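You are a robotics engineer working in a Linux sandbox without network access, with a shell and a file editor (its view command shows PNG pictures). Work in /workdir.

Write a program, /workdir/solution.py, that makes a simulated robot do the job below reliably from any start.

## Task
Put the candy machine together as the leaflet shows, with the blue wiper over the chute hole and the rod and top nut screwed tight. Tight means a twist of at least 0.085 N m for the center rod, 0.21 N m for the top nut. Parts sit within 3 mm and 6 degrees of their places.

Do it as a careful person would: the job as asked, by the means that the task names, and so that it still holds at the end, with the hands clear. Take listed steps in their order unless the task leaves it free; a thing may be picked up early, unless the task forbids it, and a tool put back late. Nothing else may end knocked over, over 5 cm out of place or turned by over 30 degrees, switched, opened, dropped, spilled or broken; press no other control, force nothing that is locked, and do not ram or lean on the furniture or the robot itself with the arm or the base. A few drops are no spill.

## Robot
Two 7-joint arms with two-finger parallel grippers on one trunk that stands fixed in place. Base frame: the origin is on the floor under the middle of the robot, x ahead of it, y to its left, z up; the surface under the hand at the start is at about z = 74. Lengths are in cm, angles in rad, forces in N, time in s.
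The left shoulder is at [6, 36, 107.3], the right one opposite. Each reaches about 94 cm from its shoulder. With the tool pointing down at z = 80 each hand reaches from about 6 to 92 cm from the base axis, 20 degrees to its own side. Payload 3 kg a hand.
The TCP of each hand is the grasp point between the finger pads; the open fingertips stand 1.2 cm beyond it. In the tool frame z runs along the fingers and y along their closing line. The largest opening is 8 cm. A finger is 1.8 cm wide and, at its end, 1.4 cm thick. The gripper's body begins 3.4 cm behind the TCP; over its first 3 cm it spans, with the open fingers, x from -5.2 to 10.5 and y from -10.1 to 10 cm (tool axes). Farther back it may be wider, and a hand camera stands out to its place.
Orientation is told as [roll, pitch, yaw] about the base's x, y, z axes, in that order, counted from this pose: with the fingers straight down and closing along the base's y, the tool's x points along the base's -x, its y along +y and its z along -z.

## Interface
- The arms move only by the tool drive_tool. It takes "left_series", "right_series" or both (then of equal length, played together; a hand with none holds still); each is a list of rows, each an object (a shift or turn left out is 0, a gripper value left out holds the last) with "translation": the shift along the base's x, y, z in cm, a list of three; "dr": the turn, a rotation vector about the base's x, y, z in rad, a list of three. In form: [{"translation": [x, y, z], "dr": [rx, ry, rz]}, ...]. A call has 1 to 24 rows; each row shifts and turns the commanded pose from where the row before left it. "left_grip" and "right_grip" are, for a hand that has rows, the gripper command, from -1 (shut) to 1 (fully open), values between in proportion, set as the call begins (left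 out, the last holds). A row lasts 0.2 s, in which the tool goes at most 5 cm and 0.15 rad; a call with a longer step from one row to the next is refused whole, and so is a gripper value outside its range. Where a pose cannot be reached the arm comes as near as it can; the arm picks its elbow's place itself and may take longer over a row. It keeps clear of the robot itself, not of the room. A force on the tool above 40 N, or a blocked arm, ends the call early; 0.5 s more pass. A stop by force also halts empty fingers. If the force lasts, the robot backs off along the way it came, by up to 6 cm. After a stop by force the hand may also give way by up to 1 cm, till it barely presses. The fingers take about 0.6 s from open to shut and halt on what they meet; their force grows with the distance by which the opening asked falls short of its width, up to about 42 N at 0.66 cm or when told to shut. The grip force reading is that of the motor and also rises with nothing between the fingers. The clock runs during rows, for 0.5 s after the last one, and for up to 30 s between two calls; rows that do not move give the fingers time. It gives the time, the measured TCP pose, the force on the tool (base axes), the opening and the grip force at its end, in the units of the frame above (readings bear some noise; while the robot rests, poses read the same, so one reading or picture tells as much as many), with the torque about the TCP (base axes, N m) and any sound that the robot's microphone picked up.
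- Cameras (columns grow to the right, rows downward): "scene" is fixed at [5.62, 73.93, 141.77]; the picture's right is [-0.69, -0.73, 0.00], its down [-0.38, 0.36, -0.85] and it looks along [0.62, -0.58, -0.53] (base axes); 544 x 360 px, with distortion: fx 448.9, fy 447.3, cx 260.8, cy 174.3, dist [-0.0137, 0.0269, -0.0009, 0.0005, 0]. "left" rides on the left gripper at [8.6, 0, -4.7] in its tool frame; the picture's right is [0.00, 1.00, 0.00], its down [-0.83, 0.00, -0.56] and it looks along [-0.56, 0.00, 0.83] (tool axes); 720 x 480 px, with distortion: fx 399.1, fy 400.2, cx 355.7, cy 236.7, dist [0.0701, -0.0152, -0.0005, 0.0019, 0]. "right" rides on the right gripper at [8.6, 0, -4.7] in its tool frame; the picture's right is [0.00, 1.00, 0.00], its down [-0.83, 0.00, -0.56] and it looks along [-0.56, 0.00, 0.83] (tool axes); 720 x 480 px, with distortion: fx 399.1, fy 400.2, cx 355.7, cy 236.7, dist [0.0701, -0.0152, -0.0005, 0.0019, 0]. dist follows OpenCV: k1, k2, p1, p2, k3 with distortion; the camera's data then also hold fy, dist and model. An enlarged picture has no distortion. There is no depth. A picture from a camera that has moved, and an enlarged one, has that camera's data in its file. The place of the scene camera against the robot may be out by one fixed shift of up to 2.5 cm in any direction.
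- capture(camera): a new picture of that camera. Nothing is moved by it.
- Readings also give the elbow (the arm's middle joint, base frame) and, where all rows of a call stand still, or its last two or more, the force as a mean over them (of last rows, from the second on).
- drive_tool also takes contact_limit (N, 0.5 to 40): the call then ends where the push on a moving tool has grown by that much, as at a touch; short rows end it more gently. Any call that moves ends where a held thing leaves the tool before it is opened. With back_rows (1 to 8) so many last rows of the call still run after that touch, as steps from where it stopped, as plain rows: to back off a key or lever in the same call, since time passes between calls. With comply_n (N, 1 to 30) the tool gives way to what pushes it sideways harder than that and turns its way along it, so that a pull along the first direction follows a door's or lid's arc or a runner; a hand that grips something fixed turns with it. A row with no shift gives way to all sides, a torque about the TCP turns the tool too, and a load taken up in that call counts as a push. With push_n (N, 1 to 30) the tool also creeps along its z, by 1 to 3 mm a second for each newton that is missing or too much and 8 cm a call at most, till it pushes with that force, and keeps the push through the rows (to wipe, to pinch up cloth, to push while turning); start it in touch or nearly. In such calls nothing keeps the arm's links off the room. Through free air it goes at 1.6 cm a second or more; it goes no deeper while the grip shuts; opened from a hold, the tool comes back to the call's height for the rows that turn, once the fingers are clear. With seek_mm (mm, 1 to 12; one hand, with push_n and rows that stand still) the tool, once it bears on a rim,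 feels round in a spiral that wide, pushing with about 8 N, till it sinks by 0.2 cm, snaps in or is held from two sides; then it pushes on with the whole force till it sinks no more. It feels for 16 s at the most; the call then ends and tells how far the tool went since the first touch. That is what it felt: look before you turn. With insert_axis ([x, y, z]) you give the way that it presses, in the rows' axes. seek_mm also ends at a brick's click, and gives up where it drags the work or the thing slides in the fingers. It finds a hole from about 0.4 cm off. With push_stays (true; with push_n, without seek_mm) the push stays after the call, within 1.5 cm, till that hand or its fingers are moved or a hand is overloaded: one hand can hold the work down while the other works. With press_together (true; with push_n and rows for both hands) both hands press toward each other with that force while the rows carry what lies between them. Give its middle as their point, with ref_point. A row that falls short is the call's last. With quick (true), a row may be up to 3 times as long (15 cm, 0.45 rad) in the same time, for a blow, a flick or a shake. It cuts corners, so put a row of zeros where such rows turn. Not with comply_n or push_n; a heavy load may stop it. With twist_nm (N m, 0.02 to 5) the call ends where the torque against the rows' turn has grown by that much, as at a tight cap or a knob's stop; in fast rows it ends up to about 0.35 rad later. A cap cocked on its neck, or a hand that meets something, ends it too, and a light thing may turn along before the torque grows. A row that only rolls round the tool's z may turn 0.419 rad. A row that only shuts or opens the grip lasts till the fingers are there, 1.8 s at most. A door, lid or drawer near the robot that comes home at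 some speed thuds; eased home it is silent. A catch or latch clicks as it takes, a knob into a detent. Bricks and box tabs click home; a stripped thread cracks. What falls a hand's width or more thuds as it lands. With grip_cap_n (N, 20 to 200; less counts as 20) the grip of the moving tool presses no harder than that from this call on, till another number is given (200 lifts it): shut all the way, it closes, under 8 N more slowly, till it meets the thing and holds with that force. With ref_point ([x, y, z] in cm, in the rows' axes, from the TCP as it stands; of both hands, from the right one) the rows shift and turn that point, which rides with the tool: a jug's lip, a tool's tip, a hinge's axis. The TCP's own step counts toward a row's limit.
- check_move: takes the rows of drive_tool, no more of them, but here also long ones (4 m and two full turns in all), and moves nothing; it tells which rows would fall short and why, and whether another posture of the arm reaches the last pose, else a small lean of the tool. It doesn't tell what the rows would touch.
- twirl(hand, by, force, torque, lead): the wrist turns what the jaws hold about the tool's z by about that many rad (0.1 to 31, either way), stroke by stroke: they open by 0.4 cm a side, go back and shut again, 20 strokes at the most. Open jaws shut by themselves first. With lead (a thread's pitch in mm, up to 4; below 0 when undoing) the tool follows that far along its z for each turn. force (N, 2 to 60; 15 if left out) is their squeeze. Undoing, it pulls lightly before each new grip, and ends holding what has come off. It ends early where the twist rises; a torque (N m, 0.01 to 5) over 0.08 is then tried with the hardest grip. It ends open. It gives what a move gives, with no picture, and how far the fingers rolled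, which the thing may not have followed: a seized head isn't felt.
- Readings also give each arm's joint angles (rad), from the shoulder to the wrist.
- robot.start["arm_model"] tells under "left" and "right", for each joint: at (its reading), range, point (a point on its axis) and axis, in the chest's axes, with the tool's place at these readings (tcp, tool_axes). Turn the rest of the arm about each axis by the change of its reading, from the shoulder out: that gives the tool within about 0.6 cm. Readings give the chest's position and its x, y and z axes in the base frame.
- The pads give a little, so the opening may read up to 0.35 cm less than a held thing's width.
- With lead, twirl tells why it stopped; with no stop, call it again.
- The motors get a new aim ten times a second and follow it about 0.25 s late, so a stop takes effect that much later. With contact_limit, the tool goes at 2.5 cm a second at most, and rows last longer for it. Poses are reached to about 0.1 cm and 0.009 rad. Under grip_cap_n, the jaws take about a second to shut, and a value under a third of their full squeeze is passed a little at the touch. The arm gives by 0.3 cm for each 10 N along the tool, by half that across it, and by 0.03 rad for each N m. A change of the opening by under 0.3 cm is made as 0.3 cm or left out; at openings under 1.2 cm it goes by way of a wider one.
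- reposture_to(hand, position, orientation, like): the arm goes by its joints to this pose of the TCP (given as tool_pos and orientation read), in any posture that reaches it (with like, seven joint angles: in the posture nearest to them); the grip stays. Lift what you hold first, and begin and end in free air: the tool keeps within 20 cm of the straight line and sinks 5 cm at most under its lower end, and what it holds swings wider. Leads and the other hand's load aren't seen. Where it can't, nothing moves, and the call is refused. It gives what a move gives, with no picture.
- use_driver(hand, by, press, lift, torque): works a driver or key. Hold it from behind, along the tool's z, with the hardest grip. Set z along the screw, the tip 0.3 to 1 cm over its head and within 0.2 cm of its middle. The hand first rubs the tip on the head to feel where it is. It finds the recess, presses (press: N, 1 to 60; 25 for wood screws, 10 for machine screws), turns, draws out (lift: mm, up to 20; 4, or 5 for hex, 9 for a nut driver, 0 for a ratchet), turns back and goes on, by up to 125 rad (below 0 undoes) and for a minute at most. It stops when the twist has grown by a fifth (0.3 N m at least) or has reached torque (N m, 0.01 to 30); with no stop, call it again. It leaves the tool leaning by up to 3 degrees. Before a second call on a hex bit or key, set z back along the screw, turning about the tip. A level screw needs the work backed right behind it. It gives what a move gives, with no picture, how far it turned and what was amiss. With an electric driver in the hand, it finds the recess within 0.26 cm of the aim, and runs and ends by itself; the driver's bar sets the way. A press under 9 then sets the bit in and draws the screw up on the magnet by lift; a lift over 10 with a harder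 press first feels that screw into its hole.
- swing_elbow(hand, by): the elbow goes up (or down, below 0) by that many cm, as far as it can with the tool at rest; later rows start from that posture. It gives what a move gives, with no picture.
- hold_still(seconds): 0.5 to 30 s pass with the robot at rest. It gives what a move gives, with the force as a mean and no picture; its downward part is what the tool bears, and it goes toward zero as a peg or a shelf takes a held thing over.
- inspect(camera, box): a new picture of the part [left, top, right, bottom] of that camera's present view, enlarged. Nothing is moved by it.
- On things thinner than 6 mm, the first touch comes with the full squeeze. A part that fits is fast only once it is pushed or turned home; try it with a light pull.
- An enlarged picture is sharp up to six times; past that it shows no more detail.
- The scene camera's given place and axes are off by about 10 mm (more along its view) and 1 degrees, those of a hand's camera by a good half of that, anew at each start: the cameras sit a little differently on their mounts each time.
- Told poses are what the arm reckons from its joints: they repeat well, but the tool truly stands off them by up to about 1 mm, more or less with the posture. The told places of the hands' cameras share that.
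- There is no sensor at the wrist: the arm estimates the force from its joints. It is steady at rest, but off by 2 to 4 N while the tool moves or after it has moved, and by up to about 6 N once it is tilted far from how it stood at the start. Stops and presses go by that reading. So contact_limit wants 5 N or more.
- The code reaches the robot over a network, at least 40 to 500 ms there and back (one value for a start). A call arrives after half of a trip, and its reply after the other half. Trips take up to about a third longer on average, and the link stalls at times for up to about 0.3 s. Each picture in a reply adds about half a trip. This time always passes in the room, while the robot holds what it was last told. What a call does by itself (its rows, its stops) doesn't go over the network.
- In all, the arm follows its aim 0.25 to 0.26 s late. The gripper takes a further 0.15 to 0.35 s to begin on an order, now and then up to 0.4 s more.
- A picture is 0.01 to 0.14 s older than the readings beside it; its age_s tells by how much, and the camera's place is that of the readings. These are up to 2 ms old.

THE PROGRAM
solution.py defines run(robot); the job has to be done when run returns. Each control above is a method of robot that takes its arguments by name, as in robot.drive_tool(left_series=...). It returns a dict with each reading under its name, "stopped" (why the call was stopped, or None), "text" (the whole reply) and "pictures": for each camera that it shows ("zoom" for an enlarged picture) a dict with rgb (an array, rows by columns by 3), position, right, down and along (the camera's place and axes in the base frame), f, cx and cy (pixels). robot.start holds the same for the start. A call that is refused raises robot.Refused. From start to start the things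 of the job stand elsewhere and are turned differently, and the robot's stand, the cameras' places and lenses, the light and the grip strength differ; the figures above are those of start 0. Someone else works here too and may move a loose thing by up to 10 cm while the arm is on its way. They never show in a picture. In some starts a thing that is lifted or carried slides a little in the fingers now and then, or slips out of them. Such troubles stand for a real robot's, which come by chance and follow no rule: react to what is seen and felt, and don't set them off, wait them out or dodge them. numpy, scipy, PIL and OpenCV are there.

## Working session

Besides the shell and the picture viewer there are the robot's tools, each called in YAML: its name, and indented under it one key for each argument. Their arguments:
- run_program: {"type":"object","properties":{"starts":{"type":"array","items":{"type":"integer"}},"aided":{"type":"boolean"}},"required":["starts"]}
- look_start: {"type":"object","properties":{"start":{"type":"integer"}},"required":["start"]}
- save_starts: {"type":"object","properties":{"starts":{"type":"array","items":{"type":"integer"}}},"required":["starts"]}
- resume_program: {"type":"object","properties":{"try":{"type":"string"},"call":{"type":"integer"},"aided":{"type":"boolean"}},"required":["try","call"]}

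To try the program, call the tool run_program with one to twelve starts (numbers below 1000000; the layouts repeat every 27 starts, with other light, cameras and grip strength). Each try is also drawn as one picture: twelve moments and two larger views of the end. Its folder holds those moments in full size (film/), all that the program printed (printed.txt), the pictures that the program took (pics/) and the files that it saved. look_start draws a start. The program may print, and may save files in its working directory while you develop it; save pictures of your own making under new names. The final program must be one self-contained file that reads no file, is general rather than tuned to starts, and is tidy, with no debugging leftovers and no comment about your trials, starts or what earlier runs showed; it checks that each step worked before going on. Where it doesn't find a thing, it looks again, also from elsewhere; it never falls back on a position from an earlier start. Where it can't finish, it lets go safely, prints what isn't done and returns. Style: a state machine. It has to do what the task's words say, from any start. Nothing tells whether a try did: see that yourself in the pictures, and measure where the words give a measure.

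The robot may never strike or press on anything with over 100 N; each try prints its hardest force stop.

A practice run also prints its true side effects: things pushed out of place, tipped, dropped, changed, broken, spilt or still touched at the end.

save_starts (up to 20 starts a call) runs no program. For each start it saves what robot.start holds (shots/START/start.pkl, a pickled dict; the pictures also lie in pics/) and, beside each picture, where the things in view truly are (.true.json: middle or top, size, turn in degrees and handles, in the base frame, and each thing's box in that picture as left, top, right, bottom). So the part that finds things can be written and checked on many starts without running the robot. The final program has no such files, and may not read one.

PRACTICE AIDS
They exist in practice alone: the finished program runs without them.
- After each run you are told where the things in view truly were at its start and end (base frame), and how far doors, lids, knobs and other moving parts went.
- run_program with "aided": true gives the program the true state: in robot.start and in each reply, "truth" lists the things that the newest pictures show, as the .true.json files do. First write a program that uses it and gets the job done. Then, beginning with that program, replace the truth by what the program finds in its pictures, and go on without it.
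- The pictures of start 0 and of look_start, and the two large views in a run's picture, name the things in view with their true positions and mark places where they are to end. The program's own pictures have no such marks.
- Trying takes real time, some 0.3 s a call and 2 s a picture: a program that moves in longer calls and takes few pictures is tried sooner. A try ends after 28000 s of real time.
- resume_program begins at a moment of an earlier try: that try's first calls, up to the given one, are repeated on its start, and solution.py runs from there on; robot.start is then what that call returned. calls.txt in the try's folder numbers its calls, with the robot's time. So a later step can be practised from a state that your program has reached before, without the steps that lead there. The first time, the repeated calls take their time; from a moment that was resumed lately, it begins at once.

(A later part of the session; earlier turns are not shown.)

```bash
cd /workdir && cat src/e_room* src/f_plan*
```

```text
# ---------------------------------------------------------------- the parts and the room that things take up

class Solid:
    """A box, or with two half sizes a cylinder or a ring, that tells how far points are from it."""
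    ring = 0.0

    def __init__(self, T, half, corners, rounding=0.0, ring=0.0):
        self.into, self.half, self.rounding, self.ring = inverse(T), np.array(half) - rounding, rounding, ring
        self.corners = apply(T, corners)

    def distance(self, points):
        local = abs(apply(self.into, points))
        if len(self.half) == 2:
            local = np.stack([abs(np.hypot(local[..., 0], local[..., 1]) - self.ring), local[..., 2]], -1)
        beyond = local - self.half
        return norm(np.maximum(beyond, 0), axis=-1) + np.minimum(beyond.max(-1), 0) - self.rounding


def drum(T, radius, z0, z1, rounding=0.0):
    half = (z1 - z0) / 2
    corners = [hoop(radius - rounding * (1 - np.cos(a)), side * (half - rounding * (1 - np.sin(a))), 0.5)
               for side in (-1, 1) for a in (0, 0.5, 1)]
    return Solid(T @ lift(z0 + half), (radius, half), np.concatenate(corners), rounding)


def tube(T, inner, outer, z0, z1):
    half = (z1 - z0) / 2
    return Solid(T @ lift(z0 + half), ((outer - inner) / 2, half), np.r_[hoop(outer, -half), hoop(outer, half)],
                 ring=(outer + inner) / 2)


def block(T, x0, x1, y0, y1, z0, z1):
    low, high = np.array([x0, y0, z0]), np.array([x1, y1, z1])
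    half = (high - low) / 2
    return Solid(T @ pose(low + half), half, half * list(itertools.product((-1, 1), repeat=3)))


def grid(x0, x1, y0, y1, z0, z1, spacing=1.4):
    """Points on the faces of a box."""
    axes = [np.linspace(a, b, int(np.ceil(abs(b - a) / spacing)) + 1) for a, b in ((x0, x1), (y0, y1), (z0, z1))]
    points = np.array(list(itertools.product(*axes)))
    return points[(np.isclose(points, [x0, y0, z0]) | np.isclose(points, [x1, y1, z1])).any(1)]


def hoop(radius, z, spacing=1.5):
    corners = polygon(radius, max(6, int(2 * np.pi * radius / spacing)))
    return np.c_[corners, np.full(len(corners), z)]


HAND_BODY = np.concatenate([
    grid(-2, 2, -9.8, 9.8, -3.4, -3.4), grid(-2.7, 2.7, -10.3, 10.3, -6.5, -6.5, 1.8),
    grid(-3.2, 3.2, -10.3, 10.3, -10.5, -10.5, 3.3), grid(-5.2, -3, -1.7, 1.7, -8, -4.1, 2.0),
    [(x, y, z) for x, z in ((9.6, -4.6), (10.9, -6.4), (8.7, -8), (7.3, -6), (5, -7.5)) for y in (-1.3, 1.3)],
    grid(-3.2, 3.2, -9, -9, -15, -11, 3.3),
    hoop(4.5, -11, 2.5), hoop(4.6, -16, 3), hoop(5.5, -21, 3), hoop(5.5, -27, 3)])


def finger_points(width):
    one = np.concatenate([grid(-0.87, 0.87, 0, 1.4, 1.22, 1.22, 0.9), grid(-1, 1, 1.5, 1.5, -0.5, -0.5),
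                          grid(-1.05, 1.05, 2.6, 2.6, -2.4, -2.4)]) + [0, width / 2, 0]
    return np.r_[one, one * [1, -1, 1]]


Patch = namedtuple('Patch', 'colour radius centre')
Grip = namedtuple('Grip', 'width z force')
Thread = namedtuple('Thread', 'length twist squeeze')
THREAD_PITCH = 0.1
RECOGNISED = 0.58


@dataclass(eq=False)
class Part:
    """What is known of a part beforehand, and where it was last seen.

    patch: the spot of colour that it shows. drums: the room that it takes up.
    seat: its place in the machine's frame. turns: how many like positions it has
    in a full turn, 0 if it is round. stops: the heights at which it is held still
    and looked at on its way down. gate: the height at which its close fit begins.
    thread: how far it is screwed down, the twist (N m) that counts as tight, and a
    squeeze at which the pads slip a little above that. under: the grip for when it
    lies upside down.
    """
    name: str
    shape: Shape
    patch: Patch
    drums: list
    grip: Grip
    seat: np.ndarray
    turns: int
    stops: tuple
    gate: float
    thread: Thread = None
    under: Grip = None
    pose: np.ndarray = None
    placed: bool = False
    tight: bool = False

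    def done(self):
        return self.placed and (self.tight or not self.thread)

    def note(self, fit):
        """Takes a fit for the part's pose if it is good enough, and tells whether it was."""
        if fit.support > RECOGNISED:
            self.pose = fit.pose
        return fit.support > RECOGNISED

    def on_post(self):
        return self.seat[0, 3] == 0

    def upside_down(self):
        return lean_of(self.pose) > rad(120)

    def grip_now(self):
        return self.under if self.under and self.upside_down() else self.grip

    def solids(self):
        return [drum(self.pose, *size) for size in self.drums]

    def points(self):
        return np.concatenate([hoop(radius, z) for radius, z0, z1, *_ in self.drums
                               for z in np.linspace(max(z0, 0), z1, int((z1 - z0) / 3) + 2)])

    def middle(self):
        return apply(self.pose, self.shape.middle)

    def lowest(self):
        return apply(self.pose, self.points())[:, 2].min()

    def size(self):
        return max(2 * self.shape.radius, self.shape.height)


def list_parts():
    """The parts in the leaflet's order."""
    steel = (-0.18, 0.44, -0.05)
    return [
        Part('gear', gear_shape(), Patch((-0.16, 0.44, -1.5), 2.3, (0, 0, 0.9)), [(2.45, 0, 0.8), (1.3, 0, 2.8)],
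             Grip(2.2, 3.1, 40), lift(7.0), 6, (17.0,), SQUARE_Z, under=Grip(4.9, -0.35, 30)),
        Part('wheel', wheel_shape(), Patch((-0.18, 0.45, 0.3), 4.3, (0, 0, 1.1)), [(4.4, 0, 1.1), (1.86, 0, 2.4)],
             Grip(3.7, 2.7, 40), lift(7.8), 6, (17.0,), 9.8),
        Part('wiper', wiper_shape(), Patch((-0.82, 0.92, -0.47), 2.6, (2.2, 0, 0.4)), [(4.4, 0, 0.25), (1.3, 0, 1.7)],
             Grip(2.6, 1.9, 40), lift(10.2), 1, (17.0,), SQUARE_Z),
        Part('rod', rod_shape(), Patch(steel, 0.5, (0, 0, 9.3)), [(0.7, 0, 8.6), (0.3, 0, 10.9)],
             Grip(1.4, 7.9, 40), lift(SQUARE_Z), 0, (16.0,), POST_Z, Thread(0.6, 0.085, 22)),
        Part('globe', globe_shape(), Patch((-0.12, 0.23, 0.0), 6.3, (0, 0, 5)), [(6.6, -1.3, 10.1, 5.6), (2.7, 9, 11.15)],
             Grip(5.4, 11.3, 25), lift(LEDGE_Z), 0, (25.5, 12.5), RIM_Z),
        Part('lid', lid_shape(), Patch((0.84, 0.29, -1.0), 2.8, (0, 0, 1.3)), [(2.9, 0, 1.6)],
             Grip(5.8, 1.8, 25), lift(20.1), 0, (26.5,), 22.8, under=Grip(5.8, 0.25, 25)),
        Part('nut', nut_shape(), Patch(steel, 1.3, (0, 0, 1.4)), [(1.4, 0, 2.3)],
             Grip(2.8, 1.85, 40), lift(21.7), 0, (25.5,), 22.8, Thread(0.6, 0.21, 28), Grip(2.8, 0.35, 40)),
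        Part('dish', dish_shape(), Patch(steel, 2.6, (0, 0, 1.7)), [(2.7, 0, 2.0)],
             Grip(5.4, 2.3, 20), pose([SEAT_X, 0, 0.95]), 0, (7.5,), 1.3, under=Grip(4.2, -0.5, 20))]


BOARD_Z = 0.9
AMPLE = 3.0


def carried(poses, points):
    return points @ np.swapaxes(poses[..., :3, :3], -1, -2) + poses[..., None, :3, 3]


class Room:
    """Where the machine, the leaflet and the parts are."""

    def __init__(self):
        self.machine = self.frame = None
        self.leaflet = []
        self.parts = list_parts()
        self.extras = []
        self.bounds = (-25.0, 20.0, -56.0, 56.0)

    @property
    def table(self):
        return self.machine[2, 3]

    def part(self, name):
        return next(part for part in self.parts if part.name == name)

    def put_machine(self, T):
        """Notes where the base stands; what sits in it goes along."""
        for part in self.parts:
            if part.placed:
                part.pose = T @ inverse(self.machine) @ part.pose
        self.machine = T

    def seat_error(self, part):
        """How far a part is from its seat: aside, above, and in angle."""
        off = inverse(self.machine @ part.seat) @ part.pose
        twist = abs(wrap(bearing(off[:3, 0]), 2 * np.pi / part.turns)) if part.turns else 0.0
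        x, y, above = apply(off, part.shape.middle) - part.shape.middle
        return np.hypot(x, y), above, max(lean_of(off), twist)

    def judge(self, part):
        """Notes whether a part is in its seat, or on its thread; the wheel's seat is turned as the gear is."""
        aside, above, angle = self.seat_error(part)
        part.placed = aside < 0.28 and angle < rad(5) and above < (part.thread.length + 0.4 if part.thread else 0.25)
        part.tight = part.tight and part.placed and above < 0.2
        if part.placed and part.name == 'gear':
            wheel = self.part('wheel')
            wheel.seat = pose(wheel.seat[:3, 3]) @ spin(bearing((inverse(self.machine) @ part.pose)[:3, 0]))

    def over_well(self, T):
        return norm((T - self.machine)[:2, 3]) < 5

    def let_fall(self, part):
        """Notes that a part which nothing holds has come down, onto the table or towards its seat."""
        ground = self.table + (part.seat[2, 3] if self.over_well(part.pose) else BOARD_Z)
        part.pose = shifted(part.pose, min(ground - part.lowest(), 0) * UP)

    def before(self, part):
        """The room as it will be when all that comes before a part is in its seat."""
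        room = copy.copy(self)
        count = self.parts.index(part)
        room.parts = [replace(other, pose=self.machine @ other.seat) for other in self.parts[:count]] + self.parts[count:]
        return room

    def put_leaflet(self, T, half_width):
        leaning = T @ pose(rotation=turn([0, -LEAFLET_LEAN, 0]))
        self.leaflet = [block(leaning, -1.5, 0.1, -half_width, half_width, 0, 30.3),
                        block(T, -15.5, -7, -half_width, half_width, 0, 12), block(T, -7, -3, -half_width, half_width, 0, 5)]

    def put_table(self, T):
        """Notes the frame in which the table's bounds are told; till the leaflet is seen, all behind the base counts as it."""
        self.frame = levelled(T)
        self.put_leaflet(self.frame @ pose([-9, 0, 0]), 40)

    def solids(self, without=None):
        T = self.machine
        solids = [drum(T, 6.2, 0, 1.0), drum(T, 5.8, 0, FLOOR_Z), tube(T, 4.6, 5.8, 0, RIM_Z), drum(T, 0.5, 0, POST_Z),
                  block(T, 0, 12.8, -3.4, 3.4, 0, 1.3), block(T, 0, 6.45, -1.7, 1.7, 0, 5.5),
                  block(T, -2.2, 2.2, 0, 7.6, 2.7, 5.4), *self.leaflet, *self.extras]
        for part in self.parts:
            if part is not without and part.pose is not None:
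                solids += part.solids()
        return solids

    def walls(self):
        """Whatever lies behind the table and beside it counts as a wall."""
        back, front, left, right = self.bounds
        return [block(self.frame, *ground, 0, 100) for ground in (
            (back - 40, back, left, right), (back, front, left - 40, left), (back, front, right, right + 40))]

    def clearance(self, poses, points, without=None, floor=BOARD_Z):
        """For each pose, how far the points that ride with it stay from everything."""
        world = carried(poses, points)
        least = np.minimum(world[..., 2].min(-1) - self.table - floor, AMPLE)
        centres, extent = world.mean(-2), norm(points - points.mean(0), axis=1).max()
        for solid in self.solids(without) + self.walls():
            near = solid.distance(centres) < extent + AMPLE
            least[near] = np.minimum(least[near], solid.distance(world[near]).min(-1))
        return least

    def screens(self, without=None):
        """What may hide a thing from a camera."""
        return [(MACHINE, self.machine)] + [(part.shape, part.pose) for part in self.parts
                                            if part is not without and part.pose is not None]


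# ---------------------------------------------------------------- planning

YAWS = rad(np.arange(0, 360, 15))
PITCHES = rad([-50, -40, -35, -30, -20, -10, 0, 10, 20, 30, 40, 50, 57])
STANDOFF = 6.0
RELEASE = 1.2
PINCH = 0.75
CARRY_Z = 13.5
STROKE_STEP = 0.14

Option = namedtuple('Option', 'cost hand tool detail', defaults=[None])


def ranked(options):
    return sorted((option for option in options if np.isfinite(option.cost)), key=lambda option: option.cost)


def penalty(value, least, enough):
    """Nothing from enough on, 1 at least, and endless below that."""
    return np.where(value < least, np.inf, (np.maximum(enough - value, 0) / (enough - least)) ** 2)


def backed_off(tools, distance=STANDOFF):
    return tools @ lift(-distance)


def arm_cost(hand, poses, leeway=0.0):
    """Grows near the arm's limits, and as the wrist straightens, which makes the elbow wander."""
    return penalty(hand.ease(poses), 0.8 - leeway, 3.5) + (np.maximum(0.6 - hand.posture(poses)[1], 0) / 0.2) ** 2


def lane_cost(hand, room, tools, heights=(), without=None, floor=BOARD_Z, leeway=0.0):
    """The cost of tool poses that are come to along the fingers, and are also raised by the heights."""
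    lane = np.array([*(backed_off(tools, share * STANDOFF) for share in (0, 0.5, 1)),
                     *(shifted(tools, height * UP) for height in heights)])
    cost = arm_cost(hand, lane, leeway).max(0)
    fair = np.isfinite(cost)
    cost[fair] += 2 * penalty(room.clearance(lane[:, fair], HAND_BODY, without, floor).min(0), 0.4 - leeway, 1.8)
    return cost


def opening_for(grip):
    return min(grip.width + 1.8, WIDEST)


def finger_room(room, part, tools):
    """How far the open fingers stay from the ground and from other things, and the hand's body from the part."""
    ground = np.clip(part.lowest() - room.table, 0, BOARD_Z)
    fingers = room.clearance(tools, finger_points(opening_for(part.grip_now())), part, ground - 0.2)
    return np.min([fingers, *(solid.distance(carried(tools, HAND_BODY)).min(-1) for solid in part.solids())], 0)


def pick_cost(hand, room, part, tools):
    cost = lane_cost(hand, room, tools, (1.5,), part) + 0.1 * abs(hand.posture(tools)[2])
    fair = np.isfinite(cost)
    cost[fair] += penalty(finger_room(room, part, tools[fair]), 0.25, 0.5)
    return cost


def place_cost(hand, room, part, holds, leeway=0.0):
    """The cost of tool poses, given in the part's frame, with the part in its seat."""
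    tools = room.machine @ part.seat @ holds
    rise = part.stops[0] - part.seat[2, 3] if part.on_post() else 1.0
    slant = np.arccos(-(tools @ NOMINAL_MOUNT)[..., 2, 2])
    cost = lane_cost(hand, room, tools, (rise / 2, rise), part, 0.0, leeway) + (np.maximum(slant - rad(40), 0) / rad(30)) ** 2
    if not part.on_post():
        lane = np.array([backed_off(tools, distance) for distance in (0, 1.5, 3)])
        cost += 2 * penalty(room.clearance(lane, finger_points(part.grip.width + RELEASE), part, 0.0).min(0), 0.4 - leeway, 1.2)
    return cost


def seatings(part):
    """The turns about its axis at which a part may be seated, as indices into YAWS."""
    return np.arange(0, len(YAWS), len(YAWS) // (part.turns or len(YAWS)))


def misfit(part, yaws):
    """Endless where the fingers would close on the corners of the gear's hub."""
    return np.where((part.name == 'gear') & (abs(wrap(yaws, np.pi / 3)) > 0.01), np.inf, 0.0)


def plan_grasps(hands, room, part):
    """Grasps that suit both where the part lies and its seat, best first."""
    grasps = []
    for hand, higher in itertools.product(hands, (0.0, 0.3, 0.6)):
        if higher and (part.grip.z > 3 or any(grasp.cost < 3 * higher for grasp in grasps)):
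            continue
        holds = np.array([[tool_pose(UP * (part.grip.z + higher), yaw, pitch) for pitch in PITCHES] for yaw in YAWS])
        seated = place_cost(hand, room, part, holds)
        cost = np.min([np.roll(seated, -k, 0) for k in seatings(part)], 0)
        cost += (PITCHES / rad(30)) ** 2 + 3 * higher + misfit(part, YAWS)[:, None]
        fair = np.isfinite(cost)
        tools = part.pose @ holds[fair]
        grasps += [Option(c, hand, tool) for c, tool in zip(cost[fair] + pick_cost(hand, room, part, tools), tools)]
    return ranked(grasps)


def plan_any_grasps(hands, room, part):
    """Grasps that only have to get a part out from where it lies, best first.

    A grasp is told by its yaw, pitch and roll and its shift from the usual place.
    The likeliest ones are varied a few times over, to find a way into a tight spot.
    """
    grip = part.grip_now()
    core = part.pose @ lift(grip.z) @ pose(rotation=turn([np.pi * (grip is part.under), 0, 0])) @ lift(-PINCH)
    low, high = np.array([[-7, -0.7, -0.35, -0.5, -0.45, 0], [7, 0.7, 0.35, 0.5, 0.45, 0.6]])
    chance, grasps = np.random.default_rng(0), []
    for hand in hands:
        ways = chance.uniform(low, high, (2000, 6))
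        ways[:500, 2:] = 0
        for width in (0.3, 0.2, 0.1, 0.05):
            if part.name == 'gear':
                ways[:, 0] -= wrap(ways[:, 0], np.pi / 3)
            tools = core @ np.array([tool_pose((0, 0, 0), yaw, pitch) @ pose(rotation=turn([roll, 0, 0])) @ pose((x, y, -PINCH - higher))
                                     for yaw, pitch, roll, x, y, higher in ways])
            awkward = ((ways[:, 1:] / [0.5, 0.2, 0.4, 0.5, 0.4]) ** 2).sum(1)
            bite = 0.9 - ways[:, 5] - grip.width / 2 * abs(ways[:, 2])
            lane = np.array([tools, backed_off(tools)])
            margin = np.min([hand.ease(lane).min(0) - 0.8, room.clearance(lane, HAND_BODY, part).min(0) - 0.4,
                             4 * (finger_room(room, part, tools) - 0.25), 4 * bite], 0)
            best = np.argsort(0.03 * awkward - np.minimum(margin, 1))[:30]
            costs = awkward[best] + pick_cost(hand, room, part, tools[best]) + penalty(bite[best], 0, 0.3)
            grasps += [Option(cost, hand, tool) for cost, tool in zip(costs, tools[best])]
            ways = np.clip(np.repeat(ways[best], 20, 0) + width * chance.normal(size=(600, 6)) * np.minimum(high, 1), low, high)
    return ranked(grasps)


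def plan_meetings(giver, taker, room):
    """Tool poses at which the giver offers its load in front of the trunk, best first; the detail is the taker's."""
    part = giver.load
    towards = bearing(taker.shoulder - giver.shoulder)
    closing = inverse(giver.hold)[:3, 1]
    places = np.array([pose((giver.shoulder + taker.shoulder) / 2 + [ahead, 0, -3], turn_onto(UP, heading(towards + slew)))
                       @ spin(roll) for ahead in (50, 44) for slew in rad([0, -15, 15]) for roll in YAWS])
    offers = places @ inverse(giver.hold)
    meetings = []
    for half_turn in (0, np.pi):
        takes = places @ tool_pose(UP * part.grip.z, bearing(closing) + half_turn)
        costs = sum(lane_cost(hand, room, tools, floor=4.0) + 0.2 * abs(hand.posture(tools)[2]) + 3 * tools[:, 0, 2] ** 2
                    + 3 * tools[:, 2, 2] ** 2 for hand, tools in ((giver, offers), (taker, takes)))
        meetings += [Option(cost, giver, offer, take) for cost, offer, take in zip(costs, offers, takes)]
    return ranked(meetings)


def plan_rests(hand, room, spots):
    """Tool poses that stand the load upright on free spots, best first. Each spot comes with a cost."""
    part = hand.load
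    rests = []
    for cost, spot in spots:
        places = np.array([pose(spot + BOARD_Z * UP) @ spin(yaw) for yaw in YAWS])
        room_round = room.before(part).clearance(places[:1], part.points() + AMPLE * UP, floor=-AMPLE)
        if min(room_round[0], room.clearance(places[:1], part.points(), floor=-AMPLE)[0]) < AMPLE:
            continue
        tools = hand.tool_for(places)
        costs = cost + lane_cost(hand, room.before(part), tools, (3,)) + lane_cost(hand, room, tools, (3,))
        rests.append(Option(costs.min(), hand, tools[costs.argmin()]))
    return ranked(rests)


def plan_strokes(hands, room, part):
    """Grasps from which a part on the post can be turned clockwise, best first; the detail is by how many steps."""
    strokes = []
    yaws = -np.arange(0, 4 * np.pi, STROKE_STEP)
    axis = pose(apply(part.pose, part.grip.z * UP))
    for hand, pitch in itertools.product(hands, rad([0, -8, -16, -24])):
        tools = axis @ np.array([tool_pose((0, 0, 0), yaw, pitch) for yaw in yaws])
        costs = lane_cost(hand, room, tools, without=part)
        for steps in (24, 18, 13, 9):
            worst = np.lib.stride_tricks.sliding_window_view(costs, steps + 1).max(1)
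            strokes.append(Option(worst.min() + (pitch / rad(12)) ** 2 + 48 / steps, hand, tools[worst.argmin()], steps))
    return ranked(strokes)


def plan_route(hand, room, target):
    """Legs of a way to the target that keeps clear of everything, or None."""
    start, points = hand.pose, hand.points()
    ends = np.array([start, target])
    lowest = carried(ends, points)[..., 2].min(1)
    far = norm((target - start)[:2, 3]) > 15
    needed = np.maximum(room.table + CARRY_Z - lowest, 0) * far
    end_clearance, end_ease = room.clearance(ends, points), hand.ease(ends)
    for rise, pull in sorted(itertools.product((None, 0, 4, 8, 12, 17, 23), (0, 5, 11, 20)),
                             key=lambda way: (-3 if way[0] is None else way[0]) + 1.5 * way[1]):
        heights = ends[:, 2, 3] + needed
        if rise is not None:
            heights[:] = heights.max() + rise
        inward = (hand.shoulder - ends[:, :3, 3]) * [1, 1, 0]
        inward = unit(inward) * np.clip(norm(inward, axis=1, keepdims=True) - HOME_REACH, 0, pull)
        corners = [start, *shifted(ends, inward + (heights - ends[:, 2, 3])[:, None] * UP), target]
        path = np.array([T for a, b in itertools.pairwise(corners) for T in hand.way(a, b, 1.5, 0.15)])
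        gone = norm(path[:, None, :3, 3] - ends[:, :3, 3], axis=-1)
        if (hand.ease(path) < min(0.8, end_ease.min() - 0.1)).any():
            continue
        wanted = np.minimum((end_clearance - 0.25 + 0.15 * gone).min(1), 2.0)
        if (room.clearance(path, points) >= wanted).all():
            return corners[1:]
    return None


def plan_views(hands, room, point, distance, slant, unlike=(), part=None):
    """Tool poses whose camera looks at a point, best first; for a part, with nothing in the way.

    slant is the wanted angle of the sight from straight down; unlike holds camera
    places that the new one should differ from.
    """
    slants = rad(np.arange(0, 71, 10))
    found = []
    for further, hand in itertools.product((0, 6, 14), hands):
        if further and any(view.cost < further / 4 for view in found):
            continue
        tools = np.array([[tool_pose((0, 0, 0), yaw, CAMERA_SLANT - s) for s in slants] for yaw in YAWS])
        cameras = tools @ hand.mount
        back = -cameras[..., :3, 2]
        tools = shifted(tools, point + (distance + further) * back - cameras[..., :3, 3])
        cost = 2 * arm_cost(hand, tools) + ((slants - slant) / rad(20)) ** 2 + further / 4
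        cost += 0.25 * abs(hand.posture(tools)[2] - hand.posture(hand.pose)[2])
        cost += 0.01 * norm(tools[..., :3, 3] - hand.pose[:3, 3], axis=-1)
        for eye in unlike:
            cost += 6 * penalty(norm(back - unit(eye - point), axis=-1), 0, 0.7)
        fair = np.isfinite(cost)
        tools, back, cost = tools[fair], back[fair], cost[fair]
        cost += penalty(room.clearance(tools, hand.points(), floor=CARRY_Z - 2), 1.8, 3.0)
        if part is not None:
            sight = point + back[:, None] * np.linspace(3, distance, 14)[:, None]
            cost += 12 * penalty(np.min([solid.distance(sight).min(1) for solid in room.solids(part)], 0), -2.5, 2.5)
        found += [Option(c, hand, tool) for c, tool in zip(cost, tools)]
    return ranked(found)
```

```bash
cd /workdir && cat src/g_find* src/h_crew*
```

```text
# ---------------------------------------------------------------- finding things by their colour

CELL = 0.25


class Chart:
    """A level grid in some frame, onto which views are laid as if all lay at one height."""

    def __init__(self, frame, x0, x1, y0, y1):
        self.frame = frame
        x, y = np.meshgrid(np.arange(x0, x1, CELL), np.arange(y0, y1, CELL), indexing='ij')
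        self.cells = np.stack([x, y, 0 * x], -1)

    def laid(self, view, layer, height):
        """A layer of the view's size as it lies on the grid."""
        pixels = view.project(apply(self.frame @ lift(height), self.cells)).astype(np.float32)
        return cv2.remap(layer.astype(np.float32), pixels, None, cv2.INTER_LINEAR)


def ring_mean(values, inner, outer):
    reach = int(outer / CELL) + 1
    distance = CELL * np.hypot(*np.mgrid[-reach:reach + 1, -reach:reach + 1])
    kernel = ((distance >= inner) & (distance <= outer)).astype(np.float32)
    return cv2.filter2D(values, -1, kernel / kernel.sum(), borderType=cv2.BORDER_CONSTANT)


def machine_guesses(view, table):
    """Poses of the machine that the red in a view suggests."""
    chart = Chart(lift(table), 15, 105, -85, 85)
    red = np.clip((view.tones[..., 0] - 0.3) / 0.3, 0, 1) * view.free()
    layers = [chart.laid(view, red, z) for z in (0.6, 4.5, 9)]
    score = sum(ring_mean(layer, 0, 5.6) for layer in layers) / 3
    if score.max() < 0.5:
        return []
    centre = chart.cells.reshape(-1, 3)[score.argmax()] + table * UP
    tongue = ring_mean(layers[0], 0, 3.0)
    yaws = bearing(view.eye - centre) + rad(np.arange(-110, 111, 2))
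    cells = np.round(((centre + SEAT_X * np.array([heading(yaw) for yaw in yaws])) - chart.cells[0, 0]) / CELL)
    red = tongue[tuple(np.clip(cells[:, :2].astype(int), 0, np.array(tongue.shape) - 1).T)]
    return [pose(centre) @ spin(yaws[np.convolve(red, np.hanning(15), 'same').argmax()])]


def unlike_wood(view):
    return ((view.tones / [0.08, 0.13, 0.5]) ** 2).sum(-1)


def tinted(view, colour):
    """For each pixel, how much more it is like a colour than like wood."""
    colour = np.array(colour)
    off = (((view.tones - colour) / (0.25 * abs(colour) + [0.1, 0.1, 0.4])) ** 2).sum(-1)
    return 1 / (1 + np.exp(np.minimum(off - np.minimum(unlike_wood(view), 7), 30)))


def table_bounds(room, views):
    """How far the table is seen to reach from the machine, to the first long edge: back, front, left and right."""
    chart = Chart(room.frame, -45, 45, -90, 90)
    frees = [view.free(solid.corners for solid in room.solids()) for view in views]
    seen = sum(chart.laid(view, free, 0) for view, free in zip(views, frees))[..., None]
    tones = sum(chart.laid(view, free[..., None] * view.tones / [0.08, 0.13, 0.3], 0) for view, free in zip(views, frees))
    tones = np.where(seen > 0.5, tones / np.maximum(seen, 0.5), np.nan)
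    x, y = chart.cells[:, 0, 0], chart.cells[0, :, 1]
    bounds = []
    for places, lines in ((x, tones[:, abs(y) < 50]), (y, tones[abs(x) < 25].swapaxes(0, 1))):
        steps = norm(np.roll(lines, 3, 0) - np.roll(lines, -3, 0), axis=-1)
        edges = np.array([np.isfinite(line).sum() < 20 or np.nanpercentile(line, 25) > 1 for line in steps])
        for outward in (-1, 1):
            bounds.append(outward * float(abs(places[edges & (outward * places > 16)]).min(initial=places[-1]) + 0.5))
    return tuple(bounds)


def patches(room, views, part, radius, height, count=4):
    """Scores and places, best first, of patches of the part's colour and size on the table."""
    chart = Chart(room.frame, *room.bounds)
    hulls = [solid.corners for solid in room.solids(part)]
    low, high = np.reshape(room.bounds, (2, 2)).T
    total, weight = 0.0, 0.25
    for view in views:
        ground = apply(inverse(room.frame), view.at_height(np.mgrid[:view.size[0], :view.size[1]].T, room.table))
        free = view.free(hulls) * ((ground[..., :2] > low + 0.5) & (ground[..., :2] < high - 0.5)).all(-1)
        tint = tinted(view, part.patch.colour)
        layers = (tint * free, np.maximum(tint, 0.7 * (unlike_wood(view) > 7)) * free, free)
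        tint, alien, free = (chart.laid(view, layer, height) for layer in layers)
        seen = ring_mean(free, 0, radius)
        score = ring_mean(tint, 0, radius) / np.maximum(seen, 0.3)
        for inner, outer, share in ((radius + 0.5, radius + 1.7, 0.7), (radius + 1.7, radius + 5, 0.2)):
            score -= share * ring_mean(alien, inner, outer) / np.maximum(ring_mean(free, inner, outer), 0.3)
        total, weight = total + seen * score, weight + seen
    score, found = total / weight, []
    while len(found) < count and score.max() > 0.1:
        best = chart.cells.reshape(-1, 3)[score.argmax()]
        found.append((float(score.max()), apply(room.frame, best + height * UP)))
        score[norm(chart.cells - best, axis=-1) < radius + 2] = 0
    return found


def plain_spots(room, views, radius):
    """Places on the table, each with a cost that grows where its colour is uneven, as on a board's edge."""
    chart = Chart(room.frame, *room.bounds)
    frees = [view.free() for view in views]
    seen = sum(chart.laid(view, free, BOARD_Z / 2) for view, free in zip(views, frees))
    tones = sum(chart.laid(view, free[..., None] * view.tones / [0.03, 0.03, 0.08], BOARD_Z / 2)
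                for view, free in zip(views, frees)) / np.maximum(seen, 0.5)[..., None]
    uneven = (ring_mean(tones ** 2, 0, radius) - ring_mean(tones, 0, radius) ** 2).sum(-1)
    cost = np.where(ring_mean(seen.clip(max=1), 0, radius + 4) > 0.97, uneven, np.inf)
    cost[chart.cells[..., 0] < -3] = np.inf
    cells, cost = chart.cells[::12, ::12].reshape(-1, 3), cost[::12, ::12].ravel()
    return [(cost[i], apply(room.frame, cells[i])) for i in cost.argsort()[:80] if np.isfinite(cost[i])]


def resting(room, part, point, rotation):
    """The pose of a part that lies so turned with its patch over a point."""
    T = pose(rotation=rotation)
    shift = point - apply(T, part.patch.centre)
    shift[2] = room.table + BOARD_Z / 2 - apply(T, part.points())[:, 2].min()
    return pose(shift) @ T


def likely_yaws(part):
    """The turns about its axis at which to try a part's shape, and the spread round each."""
    yaws = np.arange(12) * np.pi / 6 if part.turns == 1 else [0.0]
    return yaws, np.pi / len(yaws) / part.turns if part.turns else 0.001


def settled(shape, fit, views):
    """A fit with the support that it has when each view may be a little off by itself."""
    fit = refine(shape, fit.pose, views, (0.15, 0.08))
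    alone = [refine(shape, fit.pose, [view], (0.2, 0.12, 0.08), (0.1, 0.1, 0.1, 0.01, 0.01, 0.01)) for view in views]
    return Fit(fit.pose, max(fit.support, np.mean([each.support for each in alone])))


def recognise(room, part, point, views):
    """The best fit of a part round a patch: lying flat or leaning, upright or upside down."""
    yaws, between = likely_yaws(part)
    leans = [0.32 * heading(a) for a in np.arange(7) * 2 * np.pi / 7]
    fits = []
    for flip, tilts in itertools.product((0, np.pi), ([0 * UP], leans)):
        guesses = [resting(room, part, point, turn(tilt) @ turn(UP * yaw) @ turn([flip, 0, 0]))
                   for tilt in tilts for yaw in yaws]
        fits.append(settled(part.shape, search_among(part.shape, guesses, views, (1.0, 1.0, 0.6, 0.16, 0.16, between)), views))
        if fits[-1].support > 0.85 and part.name != 'nut':
            break
    return best_fit(fits)


def recognise_at_seat(room, part, views):
    """The best fit of a part that is in its seat or caught above it."""
    yaws, between = likely_yaws(part)
    guesses = [room.machine @ part.seat @ lift(height) @ spin(yaw) for height in (0.3, 1.5, 2.7, 3.9, 5.1) for yaw in yaws]
    return settled(part.shape, search_among(part.shape, guesses, views, (0.7, 0.7, 0.7, 0.2, 0.2, between)), views)


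# ---------------------------------------------------------------- moving and looking about

TABLE_GUESS = 74.0


class Crew:
    """Both hands in the room: takes them from place to place and lets them look."""

    def __init__(self, robot):
        self.robot = robot
        self.hands = [Hand(robot, 'left'), Hand(robot, 'right')]
        self.room = Room()
        self.overview = []

    def other(self, hand):
        return self.hands[hand is self.hands[0]]

    def home(self, hand, yaw=rad(25)):
        return tool_pose(hand.shoulder + [HOME_REACH, -2 * hand.outward, 5], -hand.outward * yaw, 0.1)

    def park(self, hand):
        if norm((hand.pose - self.home(hand))[:3, 3]) > 1 and not self.go(hand, self.home(hand)):
            raise NoWay(f'no way leads the {hand.side} hand home')

    def go(self, hand, target):
        """Takes a hand to a pose by a free way; tells whether there was one."""
        corners = [target] if self.room.machine is None else plan_route(hand, self.room, target)
        if corners is None or not hand.can_follow(corners):
            return False
        stopped = hand.follow(corners)
        if stopped:
            raise Trouble(f'the {hand.side} hand was stopped on its way: {stopped}')
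        if hand.elbow_swing() > rad(20) and hand.posture(target)[1] > 0.5:
            hand.raise_elbow()
            hand.move(target)
        return True

    def go_to_best(self, options):
        """Goes to the first of the planned tool poses that can be reached, with the other hand out of the way."""
        for option in options[:12]:
            self.park(self.other(option.hand))
            if self.go(option.hand, option.tool):
                return option
        raise NoWay('no way leads to the next place')

    def face(self, point, distance, slant, unlike=(), part=None):
        """Brings a camera to look at a point, and gives its hand."""
        return self.go_to_best(plan_views(self.hands, self.room, point, distance, slant, unlike, part)).hand

    def look_at_machine(self, hand, point, size):
        """An enlarged view round a point of the machine's frame, with the parts and the load that may hide it."""
        load = [(hand.load.shape, hand.held_pose())] if hand.load else []
        return hand.look(apply(self.room.machine, point), size, self.room.screens()[1:] + load)

    def put_machine(self, T):
        self.room.put_machine(levelled(T))
        if not self.overview:
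            self.room.put_table(T)

    def find_machine(self):
        """Looks for the base where it last stood, then all round."""
        known = self.room.machine
        if known is not None and self.measure_machine(known):
            return
        for yaw, hand in itertools.product(rad([25, -15, 60, -50]), self.hands):
            if self.go(hand, self.home(hand, yaw)):
                if any(self.measure_machine(guess) for guess in machine_guesses(hand.look(), TABLE_GUESS)):
                    return
        raise Trouble('the base is nowhere to be seen')

    def measure_machine(self, guess):
        """Looks closely at what may be the base; tells whether it was."""
        room, known = self.room, self.room.machine
        if known is None:
            self.put_machine(guess)
        hand = self.face(apply(guess, [2, 0, 6]), 42, rad(30))
        places = machine_guesses(hand.look(), TABLE_GUESS)
        places += [pose(place[:3, 3], guess[:3, :3]) for place in places]
        fits, views = [], []
        for place in [*places, guess] if known is None else [guess, *places]:
            self.put_machine(place)
            views.append(self.look_at_machine(hand, [2, 0, 6], 24))
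            fits.append(search(MACHINE, place, views[-1:], (2, 2, 2 if known is None else 0.3, 0.02, 0.02, 0.2), 8000, grain=1.5))
            if fits[-1].support > 0.55:
                break
        fit, view = max(zip(fits, views), key=lambda pair: pair[0].support)
        if fit.support > 0.35:
            self.put_machine(fit.pose)
            hand = self.face(apply(fit.pose, [2, 0, 7]), 34 if room.part('rod').placed else 24, rad(30), [view.eye])
            fit = refine(MACHINE, room.machine, [view, self.look_at_machine(hand, [2, 0, 7], 20)], (0.5, 0.3, 0.15, 0.08),
                         (2, 2, 2, 0.002, 0.002, 0.2))
        if fit.support > 0.42:
            self.put_machine(fit.pose)
        elif known is None:
            room.machine = None
        else:
            self.put_machine(known)
        return fit.support > 0.42

    def wide_view(self, point, unlike=()):
        return self.face(point, 38, rad(20), unlike).look(screens=self.room.screens()[:1])

    def sweep(self, sides=(38, 15, -15, -38), ahead=3.0):
        """Wide views of the table at these places beside the machine."""
        return [self.wide_view(apply(self.room.frame, [ahead, side, 0])) for side in sides]

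    def survey(self):
        """Finds the leaflet, the table's bounds and, as far as they show, the parts."""
        room = self.room
        views = self.sweep()
        fit = search(leaflet_shape(), room.frame @ pose([-10.5, 0, 0]), views, (2, 15, 0.1, 0.002, 0.002, 0.1), 8000,
                     grain=2.5, axes=room.frame[:3, :3])
        if fit.support > 0.45:
            room.put_leaflet(levelled(shifted(fit.pose, (room.table - fit.pose[2, 3]) * UP)), LEAFLET_HALF + 0.3)
        room.bounds = table_bounds(room, views)
        self.overview = views
        for name in ('globe', 'lid', 'dish', 'wheel', 'wiper', 'gear', 'rod', 'nut'):
            self.find_part(room.part(name), views)
        if room.part('rod').pose is not None:
            room.extras = [drum(room.part('rod').pose, 0.4, 0, 1.5)]

    def close_views(self, part, point, margin=3.5):
        """Enlarged views of a place from two sides."""
        views = []
        for _ in range(2):
            hand = self.face(point, 22 + part.size(), rad(30), [view.eye for view in views], part)
            views.append(hand.look(point, part.size() + margin, self.room.screens(part)))
        return views

    def find_near(self, part, point):
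        """Looks closely at a place where a part's patch may lie; tells whether the part is there."""
        middle = apply(resting(self.room, part, point, np.eye(3)), part.shape.middle)
        try:
            fit = recognise(self.room, part, point, self.close_views(part, middle))
        except NoWay:
            return False
        return part.note(fit)

    def find_part(self, part, wide_views):
        found = patches(self.room, wide_views, part, part.patch.radius, part.patch.centre[2] + 0.7)
        return any(self.find_near(part, point) for _, point in found)

    def find_at_seat(self, part):
        middle = apply(self.room.machine @ part.seat, part.shape.middle + 1.5 * UP)
        return part.note(recognise_at_seat(self.room, part, self.close_views(part, middle, 7)))

    def find_again(self, part):
        """Looks for a part where it was, then round there, then all over the table, then from other places."""
        if part.pose is not None:
            if norm((part.pose - self.room.machine @ part.seat)[:2, 3]) < 9 and self.find_at_seat(part):
                return
            point = part.middle() * [1, 1, 0] + self.room.table * UP
            views = [self.wide_view(point)]
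            views.append(self.wide_view(point, [views[0].eye]))
            if self.find_part(part, views) or self.find_near(part, apply(part.pose, part.patch.centre)):
                return
        if not (self.find_part(part, self.sweep()) or self.find_part(part, self.sweep((-45, -25, 0, 25, 45), -6))):
            raise Trouble(f'the {part.name} is nowhere to be seen')
```

```bash
cd /workdir && cat src/i_work* src/j_job*
```

```text
# ---------------------------------------------------------------- handling the parts

TOUCH = 7.0
TWIST_DOUBT = 0.05
TWIST_SPARE = 0.15
SPARE_TRAVEL = 0.3


class Worker(Crew):
    """Picks parts up, fits them and screws them down."""

    def reach_round(self, part, grasps):
        """Brings open fingers round a part by the best grasp that can be reached, and gives that grasp."""
        if not grasps:
            raise Trouble(f'no grasp suits the {part.name}')
        for hand in self.hands:
            if any(grasp.hand is hand for grasp in grasps[:12]):
                hand.set_width(opening_for(part.grip_now()))
        grasp = self.go_to_best([grasp._replace(tool=backed_off(grasp.tool)) for grasp in grasps])
        hand, tool = grasp.hand, backed_off(grasp.tool, -STANDOFF)
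        view = hand.look(part.middle(), part.size() + 2, self.room.screens(part))
        fit = refine(part.shape, part.pose, [view], spread=(0.1, 0.1, 0.05, 0.02, 0.02, 0.05))
        if fit.support < 0.5:
            raise Trouble(f'the {part.name} is no longer where it was')
        tool[:3, 3] = apply(fit.pose @ inverse(part.pose), tool[:3, 3])
        part.pose = fit.pose
        if hand.glide(tool, np.zeros(3), contact_limit=TOUCH) and norm((hand.measured - tool)[:3, 3]) > 0.5:
            raise Trouble(f'the hand touched something on its way to the {part.name}')
        return grasp

    def clasp(self, hand, part, grip):
        hand.set_width(0, grip_cap_n=grip.force)
        if abs(hand.width - grip.width + 0.1) > 0.4:
            raise Trouble(f'the fingers missed the {part.name}')

    def pick(self, part, grasps):
        hand = self.reach_round(part, grasps).hand
        self.clasp(hand, part, part.grip_now())
        hand.take(part, part.pose)
        self.lift_clear(hand)
        self.sight_load(hand)
        return hand

    def lift_clear(self, hand):
        """Lifts the load off the table, or off the post if it is round that."""
        part = hand.load
        if self.room.over_well(hand.held_pose()):
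            hand.shift(max(self.room.table + part.stops[0] - hand.held_pose()[2, 3], 0) * UP, 0.5, contact_limit=15)
        else:
            hand.shift((2.5 if part.name == 'rod' else 1.5) * UP, 0.3, contact_limit=15)
            hand.move(shifted(backed_off(hand.pose, 3), UP), 1.0)

    def sight_load(self, hand):
        """Finds how the part sits in the fingers; it is taken to have slid only where the picture clearly says so."""
        part, held, axes = hand.load, hand.held_pose(), hand.measured[:3, :3]
        views = [hand.look(apply(held, part.shape.middle), part.size() + 1.5, self.room.screens())]
        fit = refine(part.shape, held, views, (0.12, 0.08, 0.05), (0.1, 0.04, 0.1, 0.005, 0.01, 0.015), axes)
        fit = unless_better(fit, search(part.shape, held, views, (0.4, 0.04, 0.4, 0.02, 0.15, 0.05), 1500, grain=0.5, axes=axes))
        if fit.support < 0.7:
            fit = unless_better(fit, search(part.shape, held, views, (1.2, 0.2, 1.2, 0.3, 0.5, 0.2), 12000, grain=0.7, axes=axes))
        if fit.support < 0.45:
            raise Trouble(f'the {part.name} is not in the fingers as it should be')
        hand.hold = inverse(hand.measured) @ fit.pose

    def sight_machine(self, hand, part):
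        """Measures the machine anew round a part's close fit from where the hand is, so that the camera's errors cancel."""
        room = self.room
        views = [self.look_at_machine(hand, [2, 0, 7], 20),
                 self.look_at_machine(hand, [part.seat[0, 3], 0, part.gate - 0.7], 2 * part.shape.radius + 3)]
        shapes = [MACHINE, FITTED_ROD if part.gate > POST_Z else MACHINE]
        rough = search(MACHINE, room.machine, views[:1], (1.5, 1.5, 0.05, 0.002, 0.002, 0.15), 4000)
        fit = unless_better(*(refine(shapes, T, views, (0.3, 0.15, 0.08, 0.05), (0.3, 0.3, 0.1, 0.002, 0.002, 0.02))
                              for T in (room.machine, rough.pose)))
        if fit.support < 0.4:
            raise Trouble('the base is no longer where it was')
        room.put_machine(levelled(fit.pose, part.gate))

    def tool_over(self, hand, seat, height):
        """The tool's pose with its load at a height over a seat; beside the post it comes in along the fingers."""
        part = hand.load
        upright = height if part.on_post() else min(height, part.gate + 0.3)
        tool = hand.tool_for(self.room.machine @ lift(upright - seat[2, 3]) @ seat)
        return backed_off(tool, (height - upright) / max(-tool[2, 2], 0.5))

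    def carry(self, hand):
        """Takes the load over its seat, and gives the seat as turned for that."""
        part = hand.load
        turnings = np.array([spin(yaw) for yaw in YAWS[seatings(part)]])
        costs = place_cost(hand, self.room, part, turnings @ inverse(hand.hold), leeway=0.35)
        return self.go_to_best(ranked(Option(cost, hand, self.tool_over(hand, seat, part.stops[0]), seat)
                                      for cost, seat in zip(costs, part.seat @ turnings))).detail

    def aim(self, hand, seat, height):
        """Holds the load at a height over its seat and measures both."""
        if hand.move(self.tool_over(hand, seat, height), 0.5, contact_limit=TOUCH):
            raise Trouble(f'the {hand.load.name} touched something over its seat')
        self.sight_load(hand)
        self.sight_machine(hand, hand.load)

    def lower(self, hand, seat):
        """Lowers the load into its seat, or onto its thread; tells whether it got there."""
        part = hand.load
        end = seat[2, 3] + (part.thread.length if part.thread else 0)

        def gap():
            return hand.held_pose()[2, 3] - self.room.table - end

        stopped = hand.glide(self.tool_over(hand, seat, part.gate + 0.3), hand.hold[:3, 3], contact_limit=TOUCH)
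        if stopped and gap() > part.gate - end + 0.4:
            return False
        stopped = stopped or hand.shift(-min(0.7, gap() - 0.1) * UP, 0.1, contact_limit=TOUCH)
        for _ in range(3):
            if not stopped and gap() > 0.4:
                stopped = hand.shift(-(gap() - 0.2) * UP, 0.3, contact_limit=TOUCH)
            if not stopped:
                hand.shift(-(gap() + 0.6) * UP, 0.05, contact_limit=TOUCH)
            if gap() > 0.2:
                self.sight_load(hand)
            before = gap()
            if before < 0.2:
                return True
            hand.feel_in()
            stopped = None
            if gap() > before - 0.15:
                break
        return gap() < 0.2

    def let_go(self, hand):
        hand.release()
        hand.set_width(min(hand.width + RELEASE, WIDEST))
        hand.back_off(STANDOFF)

    def pass_over(self, giver):
        """Hands a load that is held from below to the other hand, and gives that hand."""
        taker, part = self.other(giver), giver.load
        taker.set_width(opening_for(part.grip))
        self.park(giver)
        meeting = self.go_to_best(plan_meetings(giver, taker, self.room))
        planned = meeting.tool @ giver.hold
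        self.sight_load(giver)
        tool = giver.held_pose() @ inverse(planned) @ meeting.detail
        if not self.go(taker, backed_off(tool)) or taker.glide(tool, np.zeros(3), contact_limit=TOUCH):
            raise Trouble(f'the {taker.side} hand did not get round the {part.name}')
        self.clasp(taker, part, part.grip)
        place = giver.held_pose()
        self.let_go(giver)
        taker.take(part, place)
        self.sight_load(taker)
        return taker

    def set_down(self, hand):
        """Stands the load on a free spot of the table."""
        part = hand.load
        rests = plan_rests(hand, self.room, plain_spots(self.room, self.overview, part.shape.radius + 1.5))
        self.go_to_best([rest._replace(tool=shifted(rest.tool, 3 * UP)) for rest in rests])
        hand.shift(-2.6 * UP, 0.4, contact_limit=TOUCH) or hand.shift(-2.2 * UP, 0.1, contact_limit=TOUCH)
        self.let_go(hand)

    def stroke(self, hand, part, path, squeeze, **options):
        """Grips a part, turns it along a path and lets go. Gives the twist that letting go took off the wrist."""
        self.clasp(hand, part, part.grip._replace(force=squeeze))
        hand.drive(path[1:], **options)
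        wound, held = hand.torque[2], hand.width > part.grip.width - 0.5
        hand.set_width(part.grip.width + 1.0)
        if not held or norm((hand.measured - path[0])[:3, 3]) > 0.4:
            raise Trouble(f'the {part.name} has moved between the fingers')
        return wound - hand.torque[2]

    def screw(self, part):
        """Turns a part down its thread stroke by stroke, and gives the hand.

        Near the seat, short strokes try the twist that it bears. The pads slip before
        the thread strips or the base turns, so the squeeze grows only as it has to.
        """
        plan = self.reach_round(part, plan_strokes(self.hands, self.room, part))
        hand, start, thread = plan.hand, plan.hand.pose, part.thread
        angles = STROKE_STEP * np.arange(plan.detail + 1)
        level = np.array([pose(start[:3, 3], turn(-angle * UP) @ start[:3, :3]) for angle in angles])
        travel = np.clip(self.room.seat_error(part)[1], 0, thread.length)
        lead, turned, squeeze, twists = THREAD_PITCH / (2 * np.pi), 0.0, thread.squeeze, []
        while not part.tight and turned * lead < travel + SPARE_TRAVEL:
            sunk = np.minimum((turned + angles) * lead, travel)
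            self.stroke(hand, part, shifted(level, -sunk[:, None] * UP), squeeze, twist_nm=thread.twist + TWIST_SPARE)
            steps = norm(turn_of(level @ inverse(hand.pose)), axis=1).argmin()
            path = shifted(level, -sunk[steps] * UP)
            hand.drive(path[steps::-1])
            turned += max(angles[steps], 1.5)
            if turned * lead > travel - 0.05 or steps < plan.detail:
                twists = sorted(twists + [self.stroke(hand, part, path[k:k + 2], squeeze) for k in range(4)])
                hand.drive(path[3::-1])
                seated = twists[-2] > 2.3 * TWIST_DOUBT
                part.tight = seated and twists[-1] > thread.twist + TWIST_DOUBT
                squeeze += 5 if seated else 1.5
        hand.back_off(STANDOFF)
        part.pose = shifted(part.pose, -travel * UP)
        return hand

    def sight_seated(self, hand, part):
        """Measures where a part has ended in the machine."""
        self.sight_machine(hand, part)
        views = [hand.look(part.middle(), part.size() + 2, self.room.screens(part))]
        fit = unless_better(refine(part.shape, part.pose, views, spread=(0.2, 0.2, 0.3, 0.05, 0.05, 0.1)),
                            search(part.shape, part.pose, views, (0.3, 0.3, 0.6, 0.05, 0.05, 0.1), grain=0.6), 0.03)
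        if fit.support < 0.45:
            raise Trouble(f'the {part.name} is not seen in its seat')
        part.pose = fit.pose

    def withdraw(self, hand):
        """Takes a hand away from whatever it was at, with its load if it still has one."""
        hand.pose = hand.measured
        if any(hand.elbow_sticks_out([hand.pose])):
            hand.raise_elbow()
        if hand.load:
            hand.set_width(0)
            self.lift_clear(hand)
        elif self.room.machine is not None and self.room.clearance(hand.pose[None], hand.points())[0] < AMPLE:
            hand.set_width(min(hand.width + 1.5, WIDEST))
            hand.back_off(STANDOFF, contact_limit=2 * TOUCH)


# ---------------------------------------------------------------- the job

TRIES = 6


class State(Enum):
    PREPARE = auto()
    SURVEY = auto()
    CHOOSE = auto()
    LOCATE = auto()
    FIND = auto()
    BRING_OUT = auto()
    SET_DOWN = auto()
    PICK = auto()
    FIT = auto()
    SCREW = auto()
    CHECK = auto()
    RECOVER = auto()
    FINISH = auto()
    END = auto()


class Job:
    """The state machine. Each state is a method that does one step, checks it and gives the next state."""

    def __init__(self, robot):
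        self.robot = robot
        self.worker = Worker(robot)
        self.room = self.worker.room
        self.part = self.hand = None
        self.failures = Counter()

    def run(self, state=State.PREPARE):
        while state is not State.END:
            try:
                state = getattr(self, state.name.lower())()
            except (Trouble, self.robot.Refused) as trouble:
                print(f'{state.name.lower()}: {trouble}')
                self.failures[self.part] += 1
                state = State.RECOVER if self.failures[self.part] <= TRIES else State.FINISH

    def prepare(self):
        worker = self.worker
        for hand in worker.hands:
            hand.move(shifted(hand.pose, max(worker.home(hand)[2, 3] - 2 - hand.pose[2, 3], 0) * UP))
            hand.move(worker.home(hand))
            if hand.calibrate() < 0.5:
                raise Trouble(f'the {hand.side} camera does not show its fingers')
            hand.set_width(WIDEST)
        return State.SURVEY

    def survey(self):
        self.worker.find_machine()
        self.worker.survey()
        return State.CHOOSE

    def shut_in(self, part):
        """Whether no grasp will suit a part when its turn comes."""
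        return (part.pose is not None and self.failures[part] < 2
                and not plan_grasps(self.worker.hands, self.room.before(part), part))

    def choose(self):
        waiting = [part for part in self.room.parts if not part.done()]
        if not waiting:
            return State.FINISH
        part = self.part = waiting[0]
        if part.pose is None:
            return State.FIND
        if part.placed:
            return State.SCREW
        if part.name == 'globe':
            for later in filter(self.shut_in, waiting[1:]):
                self.part = later
                return State.BRING_OUT
        return State.PICK

    def locate(self):
        self.worker.find_machine()
        return State.FIND

    def find(self):
        self.worker.find_again(self.part)
        self.room.judge(self.part)
        return State.CHOOSE

    def bring_out(self):
        """Gets a part out of a place or a pose from which it cannot go straight to its seat."""
        worker, part = self.worker, self.part
        from_below = part.grip_now() is part.under
        self.hand = worker.pick(part, plan_any_grasps(worker.hands, self.room, part))
        if from_below:
            self.hand = worker.pass_over(self.hand)
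        return State.SET_DOWN

    def set_down(self):
        self.worker.set_down(self.hand)
        return State.LOCATE

    def pick(self):
        grasps = plan_grasps(self.worker.hands, self.room, self.part)
        if not grasps:
            return State.BRING_OUT
        self.hand = self.worker.pick(self.part, grasps)
        return State.FIT

    def fit(self):
        worker, hand, part = self.worker, self.hand, self.part
        seat = worker.carry(hand)
        for height in part.stops:
            worker.aim(hand, seat, height)
        if not worker.lower(hand, seat):
            raise Trouble(f'the {part.name} does not go down into its seat')
        worker.let_go(hand)
        return State.CHECK

    def screw(self):
        self.hand = self.worker.screw(self.part)
        if not self.part.tight:
            raise Trouble(f'the {self.part.name} does not get tight')
        return State.CHECK

    def check(self):
        part, tight = self.part, self.part.tight
        self.worker.sight_seated(self.hand, part)
        self.room.judge(part)
        if not part.placed or tight and not part.tight:
            aside, above, angle = self.room.seat_error(part)
            raise Trouble(f'the {part.name} is {aside:.2f} cm beside its seat, {above:.2f} cm above it '
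                          f'and {np.degrees(angle):.0f} degrees off')
        return State.CHOOSE

    def recover(self):
        """Backs off and takes up the step anew. A load is tried in its seat once more, and then put down."""
        worker, part = self.worker, self.part
        for hand in worker.hands:
            worker.withdraw(hand)
        if part is None:
            return State.SURVEY if all(hand.mount is not NOMINAL_MOUNT for hand in worker.hands) else State.PREPARE
        self.hand = next((hand for hand in worker.hands if hand.load), None)
        if self.hand:
            due = all(other.done() for other in self.room.parts[:self.room.parts.index(part)])
            return State.FIT if due and self.failures[part] % 2 and self.hand.hold[2, 2] < -0.5 else State.SET_DOWN
        part.placed = False
        if part.pose is not None:
            self.room.let_fall(part)
        return State.LOCATE

    def finish(self):
        """Puts down what is still held, takes the hands away and tells what is not done."""
        worker = self.worker
        for step in (worker.withdraw, lambda hand: hand.load and worker.set_down(hand), worker.park):
            for hand in worker.hands:
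                try:
                    step(hand)
                except (Trouble, self.robot.Refused) as trouble:
                    print(f'finish: {trouble}')
        for part in self.room.parts:
            if not part.done():
                print(f'not done: the {part.name} is not {"screwed tight" if part.placed else "in its place"}')
        return State.END


def run(robot):
    Job(robot).run()
```

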